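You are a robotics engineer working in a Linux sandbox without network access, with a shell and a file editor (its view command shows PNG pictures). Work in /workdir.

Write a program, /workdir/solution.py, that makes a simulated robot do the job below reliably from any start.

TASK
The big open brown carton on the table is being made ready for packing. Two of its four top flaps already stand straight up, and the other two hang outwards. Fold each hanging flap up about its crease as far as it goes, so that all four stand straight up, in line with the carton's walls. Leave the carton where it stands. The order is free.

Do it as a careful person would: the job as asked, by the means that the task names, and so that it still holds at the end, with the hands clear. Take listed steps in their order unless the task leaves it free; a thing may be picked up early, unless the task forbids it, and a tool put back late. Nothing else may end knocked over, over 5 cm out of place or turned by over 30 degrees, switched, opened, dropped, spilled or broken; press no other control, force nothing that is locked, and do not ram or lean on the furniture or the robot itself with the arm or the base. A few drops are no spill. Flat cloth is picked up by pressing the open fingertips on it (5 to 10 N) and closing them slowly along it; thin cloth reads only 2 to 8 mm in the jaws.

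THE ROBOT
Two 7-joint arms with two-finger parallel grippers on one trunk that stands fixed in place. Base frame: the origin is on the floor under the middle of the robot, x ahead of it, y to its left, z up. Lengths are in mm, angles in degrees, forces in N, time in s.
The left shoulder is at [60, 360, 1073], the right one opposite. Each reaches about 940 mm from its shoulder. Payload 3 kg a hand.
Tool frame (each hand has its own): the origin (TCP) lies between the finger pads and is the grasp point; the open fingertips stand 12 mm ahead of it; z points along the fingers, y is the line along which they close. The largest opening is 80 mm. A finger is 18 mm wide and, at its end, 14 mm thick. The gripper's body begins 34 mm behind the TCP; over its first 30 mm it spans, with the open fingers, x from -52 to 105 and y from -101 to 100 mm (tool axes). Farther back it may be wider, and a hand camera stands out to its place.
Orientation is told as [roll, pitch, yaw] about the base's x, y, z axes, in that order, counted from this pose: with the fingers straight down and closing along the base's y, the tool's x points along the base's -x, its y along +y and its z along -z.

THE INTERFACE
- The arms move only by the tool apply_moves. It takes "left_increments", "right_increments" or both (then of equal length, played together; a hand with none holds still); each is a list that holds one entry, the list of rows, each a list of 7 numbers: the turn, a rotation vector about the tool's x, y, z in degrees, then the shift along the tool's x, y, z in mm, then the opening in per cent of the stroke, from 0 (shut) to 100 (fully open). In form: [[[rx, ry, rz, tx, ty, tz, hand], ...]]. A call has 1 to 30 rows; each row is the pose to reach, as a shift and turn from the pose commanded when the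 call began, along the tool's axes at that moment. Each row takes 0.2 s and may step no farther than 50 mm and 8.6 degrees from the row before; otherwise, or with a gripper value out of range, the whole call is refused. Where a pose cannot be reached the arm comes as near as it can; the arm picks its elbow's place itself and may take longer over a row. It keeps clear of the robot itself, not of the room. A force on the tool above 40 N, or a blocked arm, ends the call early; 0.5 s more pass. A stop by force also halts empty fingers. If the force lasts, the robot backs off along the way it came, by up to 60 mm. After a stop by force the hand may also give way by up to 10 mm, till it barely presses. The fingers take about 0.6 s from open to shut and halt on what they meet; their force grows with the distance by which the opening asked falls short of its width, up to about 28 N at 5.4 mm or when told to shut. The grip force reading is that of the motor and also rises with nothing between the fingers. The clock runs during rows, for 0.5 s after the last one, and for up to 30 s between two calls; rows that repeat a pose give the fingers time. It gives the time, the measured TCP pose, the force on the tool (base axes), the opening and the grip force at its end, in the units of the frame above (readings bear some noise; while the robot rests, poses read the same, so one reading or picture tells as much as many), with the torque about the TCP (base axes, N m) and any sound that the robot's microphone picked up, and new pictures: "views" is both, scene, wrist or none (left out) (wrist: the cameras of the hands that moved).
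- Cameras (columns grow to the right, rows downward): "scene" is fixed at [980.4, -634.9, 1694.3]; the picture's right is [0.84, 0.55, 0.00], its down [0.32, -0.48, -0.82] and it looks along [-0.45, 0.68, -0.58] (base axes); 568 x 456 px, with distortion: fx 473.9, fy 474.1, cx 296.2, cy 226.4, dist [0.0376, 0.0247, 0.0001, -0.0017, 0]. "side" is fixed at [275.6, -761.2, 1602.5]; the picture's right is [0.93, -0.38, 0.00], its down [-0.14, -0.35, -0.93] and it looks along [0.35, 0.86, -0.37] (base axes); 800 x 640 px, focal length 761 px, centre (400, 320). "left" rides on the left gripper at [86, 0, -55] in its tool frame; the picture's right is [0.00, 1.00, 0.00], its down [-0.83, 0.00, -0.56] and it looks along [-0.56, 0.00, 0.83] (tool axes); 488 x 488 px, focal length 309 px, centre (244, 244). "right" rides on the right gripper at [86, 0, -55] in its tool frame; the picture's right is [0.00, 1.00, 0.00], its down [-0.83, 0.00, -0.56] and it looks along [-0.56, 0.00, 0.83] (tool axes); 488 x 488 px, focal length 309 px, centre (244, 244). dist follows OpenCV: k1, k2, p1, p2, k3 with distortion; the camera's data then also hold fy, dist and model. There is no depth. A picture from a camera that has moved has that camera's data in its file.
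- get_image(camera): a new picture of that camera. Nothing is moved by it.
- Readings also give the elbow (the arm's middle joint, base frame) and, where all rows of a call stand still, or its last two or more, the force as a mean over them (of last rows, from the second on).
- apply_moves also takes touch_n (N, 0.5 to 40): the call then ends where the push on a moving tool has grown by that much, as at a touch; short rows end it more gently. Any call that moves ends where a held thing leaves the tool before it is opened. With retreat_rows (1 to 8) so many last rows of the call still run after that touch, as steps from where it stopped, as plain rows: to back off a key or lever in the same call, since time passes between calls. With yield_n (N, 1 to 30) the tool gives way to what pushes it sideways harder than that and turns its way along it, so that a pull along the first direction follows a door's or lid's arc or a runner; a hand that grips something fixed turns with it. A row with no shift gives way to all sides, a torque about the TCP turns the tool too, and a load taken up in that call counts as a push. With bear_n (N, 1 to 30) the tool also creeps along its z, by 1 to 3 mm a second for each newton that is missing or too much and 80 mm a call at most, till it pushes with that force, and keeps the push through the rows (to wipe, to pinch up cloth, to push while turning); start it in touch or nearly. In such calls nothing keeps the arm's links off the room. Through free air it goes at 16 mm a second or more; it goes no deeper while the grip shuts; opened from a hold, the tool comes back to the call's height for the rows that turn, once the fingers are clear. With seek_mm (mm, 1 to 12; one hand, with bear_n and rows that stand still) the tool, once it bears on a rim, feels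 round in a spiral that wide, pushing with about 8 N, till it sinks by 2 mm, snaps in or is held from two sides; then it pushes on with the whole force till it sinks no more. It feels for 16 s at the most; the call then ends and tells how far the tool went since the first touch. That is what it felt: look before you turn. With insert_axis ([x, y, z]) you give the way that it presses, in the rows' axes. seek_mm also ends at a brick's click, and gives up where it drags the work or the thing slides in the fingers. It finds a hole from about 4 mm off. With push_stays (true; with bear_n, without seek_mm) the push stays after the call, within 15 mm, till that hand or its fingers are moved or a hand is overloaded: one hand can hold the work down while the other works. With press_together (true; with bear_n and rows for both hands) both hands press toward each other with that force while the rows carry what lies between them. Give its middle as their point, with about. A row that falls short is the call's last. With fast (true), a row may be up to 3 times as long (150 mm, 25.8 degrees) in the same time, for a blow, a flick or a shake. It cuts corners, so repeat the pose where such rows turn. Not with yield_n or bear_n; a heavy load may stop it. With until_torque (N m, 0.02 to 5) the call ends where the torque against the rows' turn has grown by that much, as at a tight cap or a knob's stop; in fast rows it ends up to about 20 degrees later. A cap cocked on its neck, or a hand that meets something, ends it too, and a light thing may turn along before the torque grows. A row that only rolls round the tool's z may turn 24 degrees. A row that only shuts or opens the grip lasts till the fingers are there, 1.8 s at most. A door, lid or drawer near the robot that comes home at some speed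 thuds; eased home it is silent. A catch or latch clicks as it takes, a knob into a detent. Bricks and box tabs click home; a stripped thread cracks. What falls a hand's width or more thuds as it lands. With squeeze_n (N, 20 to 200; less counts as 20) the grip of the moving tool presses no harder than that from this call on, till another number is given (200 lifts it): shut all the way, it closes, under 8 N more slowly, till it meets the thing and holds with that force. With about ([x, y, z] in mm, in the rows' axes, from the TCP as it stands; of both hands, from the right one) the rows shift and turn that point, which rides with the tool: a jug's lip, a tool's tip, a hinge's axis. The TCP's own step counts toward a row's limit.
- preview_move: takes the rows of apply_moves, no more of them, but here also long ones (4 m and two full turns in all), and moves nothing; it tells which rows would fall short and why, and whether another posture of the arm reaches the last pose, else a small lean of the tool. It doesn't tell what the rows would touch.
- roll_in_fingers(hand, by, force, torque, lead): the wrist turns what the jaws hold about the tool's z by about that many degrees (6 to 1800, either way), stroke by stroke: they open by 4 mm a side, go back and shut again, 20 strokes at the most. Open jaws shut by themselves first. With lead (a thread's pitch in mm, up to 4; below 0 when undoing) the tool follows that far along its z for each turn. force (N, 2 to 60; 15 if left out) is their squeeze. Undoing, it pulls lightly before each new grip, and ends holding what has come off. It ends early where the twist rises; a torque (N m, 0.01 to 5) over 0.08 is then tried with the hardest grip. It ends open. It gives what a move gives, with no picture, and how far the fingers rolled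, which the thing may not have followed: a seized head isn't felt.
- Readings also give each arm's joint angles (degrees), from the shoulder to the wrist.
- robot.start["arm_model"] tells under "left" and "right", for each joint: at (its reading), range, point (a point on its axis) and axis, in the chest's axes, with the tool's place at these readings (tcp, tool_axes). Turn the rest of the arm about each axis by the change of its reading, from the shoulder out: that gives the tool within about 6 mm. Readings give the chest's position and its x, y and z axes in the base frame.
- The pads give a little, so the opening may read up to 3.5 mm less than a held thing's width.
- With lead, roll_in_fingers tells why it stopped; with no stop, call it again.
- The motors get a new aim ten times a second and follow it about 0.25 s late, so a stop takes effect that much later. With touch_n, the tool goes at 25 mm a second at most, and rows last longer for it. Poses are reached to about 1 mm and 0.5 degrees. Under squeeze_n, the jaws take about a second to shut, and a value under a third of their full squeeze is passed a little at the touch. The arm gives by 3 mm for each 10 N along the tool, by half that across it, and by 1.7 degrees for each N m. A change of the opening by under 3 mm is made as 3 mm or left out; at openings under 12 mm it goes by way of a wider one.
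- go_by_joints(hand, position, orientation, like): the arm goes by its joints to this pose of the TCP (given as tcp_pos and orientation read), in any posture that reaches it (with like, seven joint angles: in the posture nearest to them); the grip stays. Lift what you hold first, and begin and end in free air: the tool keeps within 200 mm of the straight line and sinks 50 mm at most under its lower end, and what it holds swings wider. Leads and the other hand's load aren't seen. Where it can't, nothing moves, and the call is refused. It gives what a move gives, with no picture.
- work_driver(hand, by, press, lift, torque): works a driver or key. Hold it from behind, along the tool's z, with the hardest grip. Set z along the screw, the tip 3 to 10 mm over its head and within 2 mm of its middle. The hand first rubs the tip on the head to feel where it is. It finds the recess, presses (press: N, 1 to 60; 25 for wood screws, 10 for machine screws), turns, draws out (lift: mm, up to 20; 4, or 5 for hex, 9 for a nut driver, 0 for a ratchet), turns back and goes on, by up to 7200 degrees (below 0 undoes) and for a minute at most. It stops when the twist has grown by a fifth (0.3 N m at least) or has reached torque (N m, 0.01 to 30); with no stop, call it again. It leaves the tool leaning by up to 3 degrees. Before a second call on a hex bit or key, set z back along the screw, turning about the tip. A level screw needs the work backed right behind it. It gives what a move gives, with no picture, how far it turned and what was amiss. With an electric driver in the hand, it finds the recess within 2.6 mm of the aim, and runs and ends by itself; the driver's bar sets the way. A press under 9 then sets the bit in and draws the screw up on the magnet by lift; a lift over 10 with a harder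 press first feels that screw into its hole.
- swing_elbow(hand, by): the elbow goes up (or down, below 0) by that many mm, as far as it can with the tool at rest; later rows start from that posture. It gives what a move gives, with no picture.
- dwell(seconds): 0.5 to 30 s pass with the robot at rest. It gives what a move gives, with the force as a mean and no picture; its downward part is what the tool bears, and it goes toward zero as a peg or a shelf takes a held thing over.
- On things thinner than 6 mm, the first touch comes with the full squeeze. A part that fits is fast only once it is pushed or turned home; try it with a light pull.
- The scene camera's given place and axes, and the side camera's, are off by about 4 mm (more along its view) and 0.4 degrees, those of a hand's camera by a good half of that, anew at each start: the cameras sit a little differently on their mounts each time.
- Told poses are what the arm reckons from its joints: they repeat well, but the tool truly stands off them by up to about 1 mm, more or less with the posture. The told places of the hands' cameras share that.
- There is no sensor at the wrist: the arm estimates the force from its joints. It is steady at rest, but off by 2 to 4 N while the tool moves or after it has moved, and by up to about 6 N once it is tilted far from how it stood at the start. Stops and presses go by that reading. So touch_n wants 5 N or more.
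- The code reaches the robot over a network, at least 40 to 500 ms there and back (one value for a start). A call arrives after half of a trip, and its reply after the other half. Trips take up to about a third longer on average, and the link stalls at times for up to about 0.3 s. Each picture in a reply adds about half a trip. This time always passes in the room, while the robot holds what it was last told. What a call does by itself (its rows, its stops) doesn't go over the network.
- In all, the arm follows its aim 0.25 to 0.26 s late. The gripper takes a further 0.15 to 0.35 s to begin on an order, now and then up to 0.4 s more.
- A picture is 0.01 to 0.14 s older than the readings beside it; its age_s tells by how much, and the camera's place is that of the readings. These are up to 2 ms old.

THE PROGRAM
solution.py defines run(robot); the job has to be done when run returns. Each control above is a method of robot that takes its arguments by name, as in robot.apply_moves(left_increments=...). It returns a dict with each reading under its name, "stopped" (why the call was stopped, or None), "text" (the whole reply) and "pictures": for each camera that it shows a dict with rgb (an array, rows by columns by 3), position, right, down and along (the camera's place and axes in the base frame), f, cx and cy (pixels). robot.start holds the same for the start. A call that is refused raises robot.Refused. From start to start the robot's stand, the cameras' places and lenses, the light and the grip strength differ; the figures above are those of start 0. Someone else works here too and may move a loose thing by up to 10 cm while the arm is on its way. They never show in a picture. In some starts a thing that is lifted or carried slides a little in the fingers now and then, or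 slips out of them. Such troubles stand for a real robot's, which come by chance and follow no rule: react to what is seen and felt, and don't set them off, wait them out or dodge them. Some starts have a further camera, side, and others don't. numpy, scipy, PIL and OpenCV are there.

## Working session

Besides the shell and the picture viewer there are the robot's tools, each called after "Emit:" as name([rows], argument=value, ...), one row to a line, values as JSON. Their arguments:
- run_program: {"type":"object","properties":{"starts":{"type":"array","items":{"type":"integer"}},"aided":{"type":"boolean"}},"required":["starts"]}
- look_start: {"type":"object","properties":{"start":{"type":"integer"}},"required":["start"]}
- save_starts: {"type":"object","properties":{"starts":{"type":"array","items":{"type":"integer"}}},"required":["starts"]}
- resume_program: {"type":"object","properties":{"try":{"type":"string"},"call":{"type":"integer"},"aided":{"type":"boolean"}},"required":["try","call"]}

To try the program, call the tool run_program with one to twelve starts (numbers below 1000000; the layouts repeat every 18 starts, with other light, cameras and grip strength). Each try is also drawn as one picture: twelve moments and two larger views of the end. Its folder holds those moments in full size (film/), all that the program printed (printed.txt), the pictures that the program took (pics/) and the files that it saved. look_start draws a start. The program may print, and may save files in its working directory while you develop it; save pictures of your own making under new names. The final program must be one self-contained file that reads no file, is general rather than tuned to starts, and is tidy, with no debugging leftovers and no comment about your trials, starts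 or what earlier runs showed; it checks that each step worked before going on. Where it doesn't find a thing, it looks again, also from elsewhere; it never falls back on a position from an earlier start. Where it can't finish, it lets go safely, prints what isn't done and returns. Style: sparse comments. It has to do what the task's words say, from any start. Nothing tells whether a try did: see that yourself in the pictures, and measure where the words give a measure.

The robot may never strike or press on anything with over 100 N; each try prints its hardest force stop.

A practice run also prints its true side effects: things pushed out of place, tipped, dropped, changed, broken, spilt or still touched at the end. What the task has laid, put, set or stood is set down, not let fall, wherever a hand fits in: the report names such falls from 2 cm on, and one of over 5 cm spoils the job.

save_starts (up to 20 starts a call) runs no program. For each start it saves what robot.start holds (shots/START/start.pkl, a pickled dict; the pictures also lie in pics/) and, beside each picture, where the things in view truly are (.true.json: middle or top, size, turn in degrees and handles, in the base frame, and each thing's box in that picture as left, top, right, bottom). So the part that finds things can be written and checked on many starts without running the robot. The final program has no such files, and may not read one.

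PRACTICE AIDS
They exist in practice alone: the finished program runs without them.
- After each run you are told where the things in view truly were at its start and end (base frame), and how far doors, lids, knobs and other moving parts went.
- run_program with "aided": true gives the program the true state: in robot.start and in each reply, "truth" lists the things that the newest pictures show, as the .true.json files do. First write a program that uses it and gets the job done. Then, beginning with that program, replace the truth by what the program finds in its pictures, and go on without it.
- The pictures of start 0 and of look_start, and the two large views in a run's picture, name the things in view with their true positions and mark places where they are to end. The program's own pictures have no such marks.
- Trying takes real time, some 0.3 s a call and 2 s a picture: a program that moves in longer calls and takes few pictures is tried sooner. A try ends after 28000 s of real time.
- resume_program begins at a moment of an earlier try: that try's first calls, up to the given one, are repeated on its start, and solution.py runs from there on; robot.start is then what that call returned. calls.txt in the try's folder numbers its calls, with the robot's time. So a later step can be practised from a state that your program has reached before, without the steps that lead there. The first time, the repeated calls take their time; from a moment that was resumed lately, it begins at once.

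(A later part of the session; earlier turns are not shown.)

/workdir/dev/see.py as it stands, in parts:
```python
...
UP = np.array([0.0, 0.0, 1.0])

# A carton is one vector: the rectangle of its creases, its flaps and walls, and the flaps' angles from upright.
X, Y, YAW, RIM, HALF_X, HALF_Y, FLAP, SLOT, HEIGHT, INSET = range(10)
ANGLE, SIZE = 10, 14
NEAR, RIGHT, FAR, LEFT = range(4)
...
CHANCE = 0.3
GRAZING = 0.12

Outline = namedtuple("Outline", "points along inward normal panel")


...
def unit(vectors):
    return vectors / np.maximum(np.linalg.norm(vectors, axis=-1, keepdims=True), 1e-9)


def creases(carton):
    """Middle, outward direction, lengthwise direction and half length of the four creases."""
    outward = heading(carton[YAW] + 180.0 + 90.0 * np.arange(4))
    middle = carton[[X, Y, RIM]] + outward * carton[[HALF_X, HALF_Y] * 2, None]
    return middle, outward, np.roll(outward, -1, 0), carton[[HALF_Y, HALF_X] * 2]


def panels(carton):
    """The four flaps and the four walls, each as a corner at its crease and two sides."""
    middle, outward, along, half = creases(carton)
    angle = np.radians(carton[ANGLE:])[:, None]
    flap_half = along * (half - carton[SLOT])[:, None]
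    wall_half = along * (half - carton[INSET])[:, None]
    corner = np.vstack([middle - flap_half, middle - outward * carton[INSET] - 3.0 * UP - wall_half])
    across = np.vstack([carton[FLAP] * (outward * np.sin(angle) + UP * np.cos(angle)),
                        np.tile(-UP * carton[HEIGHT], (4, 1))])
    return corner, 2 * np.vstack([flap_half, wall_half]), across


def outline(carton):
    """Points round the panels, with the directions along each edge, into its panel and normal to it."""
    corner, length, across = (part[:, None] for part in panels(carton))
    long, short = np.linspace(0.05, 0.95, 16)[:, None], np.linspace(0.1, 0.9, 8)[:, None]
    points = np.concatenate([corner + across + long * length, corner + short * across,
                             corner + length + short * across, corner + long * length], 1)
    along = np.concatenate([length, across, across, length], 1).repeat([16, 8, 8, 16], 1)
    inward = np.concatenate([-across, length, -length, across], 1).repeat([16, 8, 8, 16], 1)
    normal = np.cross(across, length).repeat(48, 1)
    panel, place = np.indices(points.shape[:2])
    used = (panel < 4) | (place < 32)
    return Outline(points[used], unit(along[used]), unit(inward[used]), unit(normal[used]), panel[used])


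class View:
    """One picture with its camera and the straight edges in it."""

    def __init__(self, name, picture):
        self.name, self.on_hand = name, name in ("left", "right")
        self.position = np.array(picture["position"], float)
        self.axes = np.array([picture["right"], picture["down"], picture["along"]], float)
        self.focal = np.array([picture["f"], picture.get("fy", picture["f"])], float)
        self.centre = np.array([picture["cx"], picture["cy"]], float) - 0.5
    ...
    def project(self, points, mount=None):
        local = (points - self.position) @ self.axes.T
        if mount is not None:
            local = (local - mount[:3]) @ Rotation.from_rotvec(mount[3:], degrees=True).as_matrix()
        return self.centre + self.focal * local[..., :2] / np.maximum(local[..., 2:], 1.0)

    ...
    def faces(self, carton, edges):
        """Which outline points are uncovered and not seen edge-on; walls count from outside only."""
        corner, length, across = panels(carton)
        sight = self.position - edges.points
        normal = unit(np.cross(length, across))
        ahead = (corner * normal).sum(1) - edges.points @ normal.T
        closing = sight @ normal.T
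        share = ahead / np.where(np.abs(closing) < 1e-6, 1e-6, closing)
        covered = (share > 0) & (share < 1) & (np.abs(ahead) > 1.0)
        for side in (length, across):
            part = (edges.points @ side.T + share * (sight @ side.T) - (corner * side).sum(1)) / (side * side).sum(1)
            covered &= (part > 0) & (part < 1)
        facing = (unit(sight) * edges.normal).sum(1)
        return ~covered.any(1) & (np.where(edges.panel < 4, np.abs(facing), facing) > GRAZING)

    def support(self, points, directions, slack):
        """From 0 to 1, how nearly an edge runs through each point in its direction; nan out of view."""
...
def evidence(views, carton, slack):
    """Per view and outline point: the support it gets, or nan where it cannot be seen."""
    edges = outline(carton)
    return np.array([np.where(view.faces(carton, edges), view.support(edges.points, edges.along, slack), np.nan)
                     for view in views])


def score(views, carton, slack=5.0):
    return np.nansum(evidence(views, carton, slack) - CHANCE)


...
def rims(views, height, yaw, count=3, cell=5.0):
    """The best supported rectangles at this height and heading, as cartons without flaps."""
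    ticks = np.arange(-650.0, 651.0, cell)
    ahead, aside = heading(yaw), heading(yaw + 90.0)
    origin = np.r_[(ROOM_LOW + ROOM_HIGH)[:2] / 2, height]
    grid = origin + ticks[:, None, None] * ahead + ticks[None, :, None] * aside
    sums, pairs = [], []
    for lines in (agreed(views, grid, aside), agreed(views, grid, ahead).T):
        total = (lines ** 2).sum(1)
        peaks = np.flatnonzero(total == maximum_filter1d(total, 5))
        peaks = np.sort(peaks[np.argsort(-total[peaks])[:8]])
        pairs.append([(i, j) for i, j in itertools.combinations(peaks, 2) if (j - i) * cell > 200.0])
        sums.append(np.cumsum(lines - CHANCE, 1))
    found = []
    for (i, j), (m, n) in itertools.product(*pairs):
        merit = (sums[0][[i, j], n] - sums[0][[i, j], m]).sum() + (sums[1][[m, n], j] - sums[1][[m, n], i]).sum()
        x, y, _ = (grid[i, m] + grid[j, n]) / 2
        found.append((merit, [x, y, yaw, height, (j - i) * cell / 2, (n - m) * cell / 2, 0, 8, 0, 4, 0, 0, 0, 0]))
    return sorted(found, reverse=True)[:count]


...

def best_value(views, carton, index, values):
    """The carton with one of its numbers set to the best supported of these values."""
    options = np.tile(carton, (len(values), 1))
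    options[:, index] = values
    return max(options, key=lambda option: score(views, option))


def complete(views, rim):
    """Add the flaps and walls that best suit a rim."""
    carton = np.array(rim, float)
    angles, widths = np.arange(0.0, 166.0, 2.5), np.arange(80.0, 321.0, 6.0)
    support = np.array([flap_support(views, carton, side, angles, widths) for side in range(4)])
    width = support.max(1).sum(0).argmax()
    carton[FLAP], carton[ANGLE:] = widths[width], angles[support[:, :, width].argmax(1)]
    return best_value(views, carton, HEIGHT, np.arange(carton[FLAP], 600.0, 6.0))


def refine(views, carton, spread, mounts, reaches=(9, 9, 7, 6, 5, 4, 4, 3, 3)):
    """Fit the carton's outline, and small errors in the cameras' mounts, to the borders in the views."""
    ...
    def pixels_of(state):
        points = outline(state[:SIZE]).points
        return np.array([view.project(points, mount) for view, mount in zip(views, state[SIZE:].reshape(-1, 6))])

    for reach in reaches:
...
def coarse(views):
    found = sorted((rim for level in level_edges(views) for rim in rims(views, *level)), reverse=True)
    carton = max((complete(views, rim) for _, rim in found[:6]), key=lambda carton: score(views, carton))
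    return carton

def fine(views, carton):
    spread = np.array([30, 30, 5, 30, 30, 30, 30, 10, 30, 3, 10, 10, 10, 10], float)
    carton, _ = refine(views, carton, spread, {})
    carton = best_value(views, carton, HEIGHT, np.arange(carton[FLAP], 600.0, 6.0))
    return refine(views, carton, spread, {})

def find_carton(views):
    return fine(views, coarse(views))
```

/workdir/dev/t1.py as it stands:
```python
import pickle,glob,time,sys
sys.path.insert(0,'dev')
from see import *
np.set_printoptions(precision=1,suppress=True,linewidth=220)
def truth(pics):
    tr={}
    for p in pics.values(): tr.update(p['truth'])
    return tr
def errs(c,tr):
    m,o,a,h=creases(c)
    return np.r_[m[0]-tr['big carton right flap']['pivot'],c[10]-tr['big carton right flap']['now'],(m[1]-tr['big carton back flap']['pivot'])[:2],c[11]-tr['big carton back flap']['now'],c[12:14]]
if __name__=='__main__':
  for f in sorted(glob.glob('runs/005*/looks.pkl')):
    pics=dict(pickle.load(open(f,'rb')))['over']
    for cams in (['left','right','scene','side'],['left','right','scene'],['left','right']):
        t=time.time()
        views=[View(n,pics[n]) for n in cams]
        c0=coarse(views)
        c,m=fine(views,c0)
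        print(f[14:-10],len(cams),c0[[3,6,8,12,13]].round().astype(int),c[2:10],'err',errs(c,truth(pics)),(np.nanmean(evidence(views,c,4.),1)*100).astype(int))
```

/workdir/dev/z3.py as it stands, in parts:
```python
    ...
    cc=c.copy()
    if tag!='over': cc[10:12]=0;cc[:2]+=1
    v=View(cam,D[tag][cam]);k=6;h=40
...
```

```bash
cd /workdir; python3 - <<'E'
s=open('dev/see.py').read()
s=s.replace("""its flaps and walls, and the flaps' angles from upright.
X, Y, YAW, RIM, HALF_X, HALF_Y, FLAP, SLOT, HEIGHT, INSET = range(10)
ANGLE, SIZE = 10, 14""","""its flaps' width and end slots, and their angles from upright.
X, Y, YAW, RIM, HALF_X, HALF_Y, FLAP, SLOT = range(8)
ANGLE, SIZE = 8, 12""")
s=s.replace("GRAZING = 0.12\n","GRAZING = 0.12\nCARD = 3.0\nGAP = 2.0\n")
s=s.replace('"points along inward normal panel"','"points along inward normal side"')
a=s.index("def panels(carton)");b=s.index("class View")
s=s[:a]+'''def panels(carton):
    """The four flaps and the four walls, each as a corner at its crease and two sides."""
    middle, outward, along, half = creases(carton)
    angle = np.radians(carton[ANGLE:])[:, None]
    radial = outward * np.sin(angle) + UP * np.cos(angle)
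    length = 2 * along * (half - carton[SLOT])[:, None]
    corner = middle - length / 2
    return (np.vstack([corner + GAP * radial, corner - 2 * CARD * outward - CARD * UP]), np.vstack([length, length]),
            np.vstack([(carton[FLAP] - GAP) * radial, np.tile(-2 * carton[FLAP] * UP, (4, 1))]))


def outline(carton):
    """Points round the flaps, with the directions along each edge, into its flap and normal to it."""
    corner, length, across = (part[:4, None] for part in panels(carton))
    long, short = np.linspace(0.05, 0.95, 16)[:, None], np.linspace(0.1, 0.9, 8)[:, None]
    counts = [len(long), len(short), len(short), len(long)]
    points = np.concatenate([corner + across + long * length, corner + short * across,
                             corner + length + short * across, corner + long * length], 1)
    along = np.concatenate([length, across, across, length], 1).repeat(counts, 1)
    inward = np.concatenate([-across, length, -length, across], 1).repeat(counts, 1)
    along, inward = unit(along.reshape(-1, 3)), unit(inward.reshape(-1, 3))
    return Outline(points.reshape(-1, 3), along, inward, np.cross(along, inward), np.arange(4).repeat(sum(counts)))


'''+s[b:]
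s=s.replace("""        facing = (unit(sight) * edges.normal).sum(1)
        return ~covered.any(1) & (np.where(edges.panel < 4, np.abs(facing), facing) > GRAZING)
""","""        return ~covered.any(1) & (np.abs((unit(sight) * edges.normal).sum(1)) > GRAZING)

    def near_face(self, edges):
        \"\"\"The outline's points on the face of the card that this camera sees.\"\"\"
        facing = np.sign(((self.position - edges.points) * edges.normal).sum(1))
        return edges.points + CARD / 2 * facing[:, None] * edges.normal
""")
s=s.replace("; walls count from outside only","")
s=s.replace("0, 8, 0, 4, 0, 0, 0, 0]","0, 8, 0, 0, 0, 0]")
a=s.index("def best_value(");b=s.index("def complete(")
s=s[:a]+'''def best_angles(views, carton, sides):
    """The carton with these flaps at their best supported angles."""
    for side in sides:
        options = np.tile(carton, (86, 1))
        options[:, ANGLE + side] = np.linspace(0.0, 170.0, len(options))
        carton = max([carton, *options], key=lambda option: score(views, option))
    return carton


'''+s[b:]
s=s.replace("    return best_value(views, carton, HEIGHT, np.arange(carton[FLAP], 600.0, 6.0))\n","    return carton\n")
s=s.replace("""        points = outline(state[:SIZE]).points
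        return np.array([view.project(points, mount) for view, mount in zip(views, state[SIZE:].reshape(-1, 6))])
""","""        edges = outline(state[:SIZE])
        return np.array([view.project(view.near_face(edges), mount)
                         for view, mount in zip(views, state[SIZE:].reshape(-1, 6))])
""")
a=s.index("def fine(")
s=s[:a]+'''def fine(views, carton):
    spread = np.array([30, 30, 5, 30, 30, 30, 30, 10, 10, 10, 10, 10], float)
    carton = best_angles(views, refine(views, carton, spread, {})[0], range(4))
    return refine(views, carton, spread, {})

def find_carton(views):
    return fine(views, coarse(views))


def best_place(views, carton):
    """The best supported place and heading within a hand's length of where the carton was."""
    ticks = np.arange(-150.0, 151.0, 10.0)
    shifts = np.array([(x, y, 0.0) for x in ticks for y in ticks])
    found = []
    for turn in np.arange(-30.0, 31.0, 3.0):
        turned = carton.copy()
        turned[YAW] += turn
        edges = outline(turned)
        merit = 0.0
        for view in views:
            seen = np.flatnonzero(view.faces(turned, edges))[::2]
            merit += np.nansum(view.support(edges.points[seen] + shifts[:, None], edges.along[seen], 7.0) - CHANCE, 1)
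        turned[[X, Y]] += shifts[merit.argmax(), :2]
        found.append((merit.max(), turned))
    return max(found, key=lambda pair: pair[0])[1]


def track(views, carton, mounts, side):
    spread = np.array([30, 30, 5, 0.1, 0.1, 0.1, 0.1, 0.1, 0.5, 0.5, 0.5, 0.5])
    spread[ANGLE + side] = 10.0
    fits = [refine(views, best_angles(views, guess, [side]), spread, mounts)[0] for guess in (carton, best_place(views, carton))]
    return max(fits, key=lambda fit: score(views, fit))
'''
open('dev/see.py','w').write(s)
t=open('dev/t1.py').read()
t=t.replace("c[10]-","c[8]-").replace("c[11]-","c[9]-").replace("c[12:14]","c[10:12]").replace("c[2:10]","c[2:8]").replace("c0[[3,6,8,12,13]]","c0[[3,6,10,11]]")
open('dev/t1.py','w').write(t)
E
cat > dev/t2.py <<'E'
from t1 import *
rng=np.random.default_rng(0)
cams=sys.argv[1].split(',')
for f in sorted(glob.glob('runs/005*/looks.pkl')):
    L=pickle.load(open(f,'rb'))
    for tag,pics in L:
        t=time.time()
        views=[View(n,pics[n]) for n in cams if n!='right' or 'over' in tag]
        if tag=='over': c,m=find_carton(views)
        else:
            side=1 if 'back' in tag else 0
            g=c.copy()
            if tag.endswith('8'): g[8+side]=8
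            if tag.endswith('over'): g[8+side]=0
            if len(sys.argv)>2: g[:3]+=rng.uniform(-1,1,3)*[80,80,15]
            c=track(views,g,m,side)
        print(f[14:-10],tag.ljust(10),'err',errs(c,truth(pics)),(np.nanmean(evidence(views,c,4.),1)*100).astype(int),c[3:8] if tag=='over' else '')
E
python3 dev/t2.py left,right,scene
```

```text
13 over       err [ 1.8 -0.1  2.9  0.4  0.6  0.4  0.2  0.6 -0.6] [85 73 92] [1133.9  255.8  236.5  190.8   13. ]
13 back_pre   err [ 1.3 -0.3  2.9  0.4 -0.1  0.   0.5  0.7 -0.5] [86 92] 
13 back_8     err [ 1.5  0.9  2.9  0.3  0.4  1.6  0.4  0.7 -0.6] [81 91] 
13 back_over  err [ 1.7  0.2  2.8  0.2  1.2  1.4 -0.6  0.8 -0.7] [80 66 90] 
13 right_pre  err [ 1.4  0.1  2.8  0.3  0.9  1.3 -0.9  0.8 -0.6] [79 91] 
13 right_8    err [ 2.6  0.7  2.8 -0.4  0.9  0.9 -1.1  0.8 -0.6] [67 92] 
13 right_over err [ 2.   1.   2.8 -0.2  1.5  1.3 -1.1  0.8 -0.7] [64 64 91] 
2 over       err [ 3.1 -0.3 -1.1 -0.   2.6 -1.7 -0.7  0.6 -2.2] [83 86 96] [1129.9  256.9  238.   192.2   12.5]
2 back_pre   err [ 2.8 -0.5 -1.1 -0.   2.1 -2.1 -0.6  0.7 -2.2] [84 97] 
2 back_8     err [ 2.9  0.2 -1.1 -0.1  2.2 -1.5 -0.8  0.7 -2.2] [82 96] 
2 back_over  err [ 3.  -0.5 -1.1 -0.1  2.3 -1.2 -0.6  0.7 -2.1] [80 85 96] 
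2 right_pre  err [ 2.9 -0.5 -1.1 -0.1  2.1 -1.3 -0.8  0.8 -2.1] [81 96] 
2 right_8    err [ 4.3 -1.1 -1.1 -0.2  3.3 -2.  -0.8  0.8 -2.1] [70 97] 
2 right_over err [ 3.7 -0.8 -1.1 -0.1  2.9 -1.4 -0.7  0.8 -2.1] [64 80 97] 
3 over       err [ 0.6  0.   0.4 -0.5  0.1 -0.8 -1.1  0.4 -0.2] [81 82 75] [1131.4  257.   237.3  192.1   12.5]
3 back_pre   err [ 0.5  0.4  0.4 -0.5 -0.1 -0.5 17.8  0.5 -0.3] [82 81] 
3 back_8     err [ 0.5  0.4  0.4 -0.5 -0.   0.5  0.   0.5 -0. ] [77 86] 
3 back_over  err [ 0.6 -0.2  0.4 -0.6  0.1 -0.1 -0.4  0.5 -0. ] [81 80 85] 
3 right_pre  err [ 0.4  0.3  0.3 -0.5 -0.2  0.3 -0.6  0.5  0. ] [77 87] 
3 right_8    err [ 0.6  0.5  0.4 -0.1 -0.4  0.2 -0.7  0.5  0.2] [71 89] 
3 right_over err [ 1.6 -0.2  0.3 -0.4  1.  -0.2 -0.6  0.5  0.2] [65 73 87] 
4 over       err [-1.3 -0.1  0.5 -0.5 -1.   1.1 -0.5  0.3 -0.6] [87 79 98] [1131.5  256.7  236.5  192.1   11.8]
4 back_pre   err [-1.6 -0.2  0.5 -0.5 -1.4  0.8 -0.4  0.3 -0.6] [89 97] 
4 back_8     err [-1.6  0.   0.5 -0.6 -1.4  1.1 -0.7  0.4 -0.6] [88 97] 
4 back_over  err [-1.5  0.4  0.5 -0.6 -0.4  1.4 -0.7  0.4 -0.6] [87 80 98] 
4 right_pre  err [-1.7  0.4  0.5 -0.6 -0.6  1.3 -1.   0.4 -0.6] [87 98] 
4 right_8    err [-1.1  0.3  0.5  0.  -0.3  1.  -1.1  0.4 -0.6] [76 97] 
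4 right_over err [-1.2  0.4  0.5 -0.4 -0.5  1.  -0.7  0.4 -0.6] [78 79 86] 
7 over       err [ 1.6 -1.6  1.8 -0.3  2.5 -1.2 -0.6  0.7 -0.5] [92 77 92] [1132.8  257.5  237.1  191.9   11.9]
7 back_pre   err [ 1.5 -1.5  1.8 -0.3  2.3 -1.3 -0.6  0.7 -0.4] [91 91] 
7 back_8     err [ 1.4 -1.3  1.8 -0.3  2.  -1.2 -0.6  0.7 -0.4] [92 88] 
7 back_over  err [ 1.4 -1.8  1.8 -0.3  2.1 -0.7 -0.6  0.8 -0.5] [88 71 89] 
7 right_pre  err [ 1.4 -2.   1.8 -0.3  1.9 -1.  -0.7  0.8 -0.4] [92 88] 
7 right_8    err [ 2.4 -1.8  1.8 -0.   2.7 -1.  -0.7  0.8 -0.5] [76 92] 
7 right_over err [ 2.2 -1.5  1.8 -0.2  2.6 -0.7 -0.5  0.8 -0.6] [78 73 90] 
9 over       err [-0.9  0.8  3.5  0.1 -3.3  0.6 -0.7  0.7 -2.1] [81 61 91] [1134.5  255.   236.8  191.2   12.8]
9 back_pre   err [-1.   0.9  3.5  0.3 -3.5  0.6 -0.4  0.8 -2.1] [83 90] 
9 back_8     err [-0.5  1.1  3.5  0.  -2.5  1.3  0.1  0.8 -2. ] [79 77] 
9 back_over  err [-1.   0.8  3.5 -0.1 -2.5  0.5  0.3  0.5 -2.1] [80 57 89] 
9 right_pre  err [-0.9  1.3  3.5 -0.1 -2.2  1.1  0.3  0.3 -2.1] [81 89] 
9 right_8    err [ 0.3  2.   3.5 -0.8 -1.3  1.6  0.3  0.1 -1.9] [71 81] 
9 right_over err [ 0.2  0.9  3.5 -0.6 -2.2  0.7  0.3  0.1 -1.9] [69 51 85] 
```

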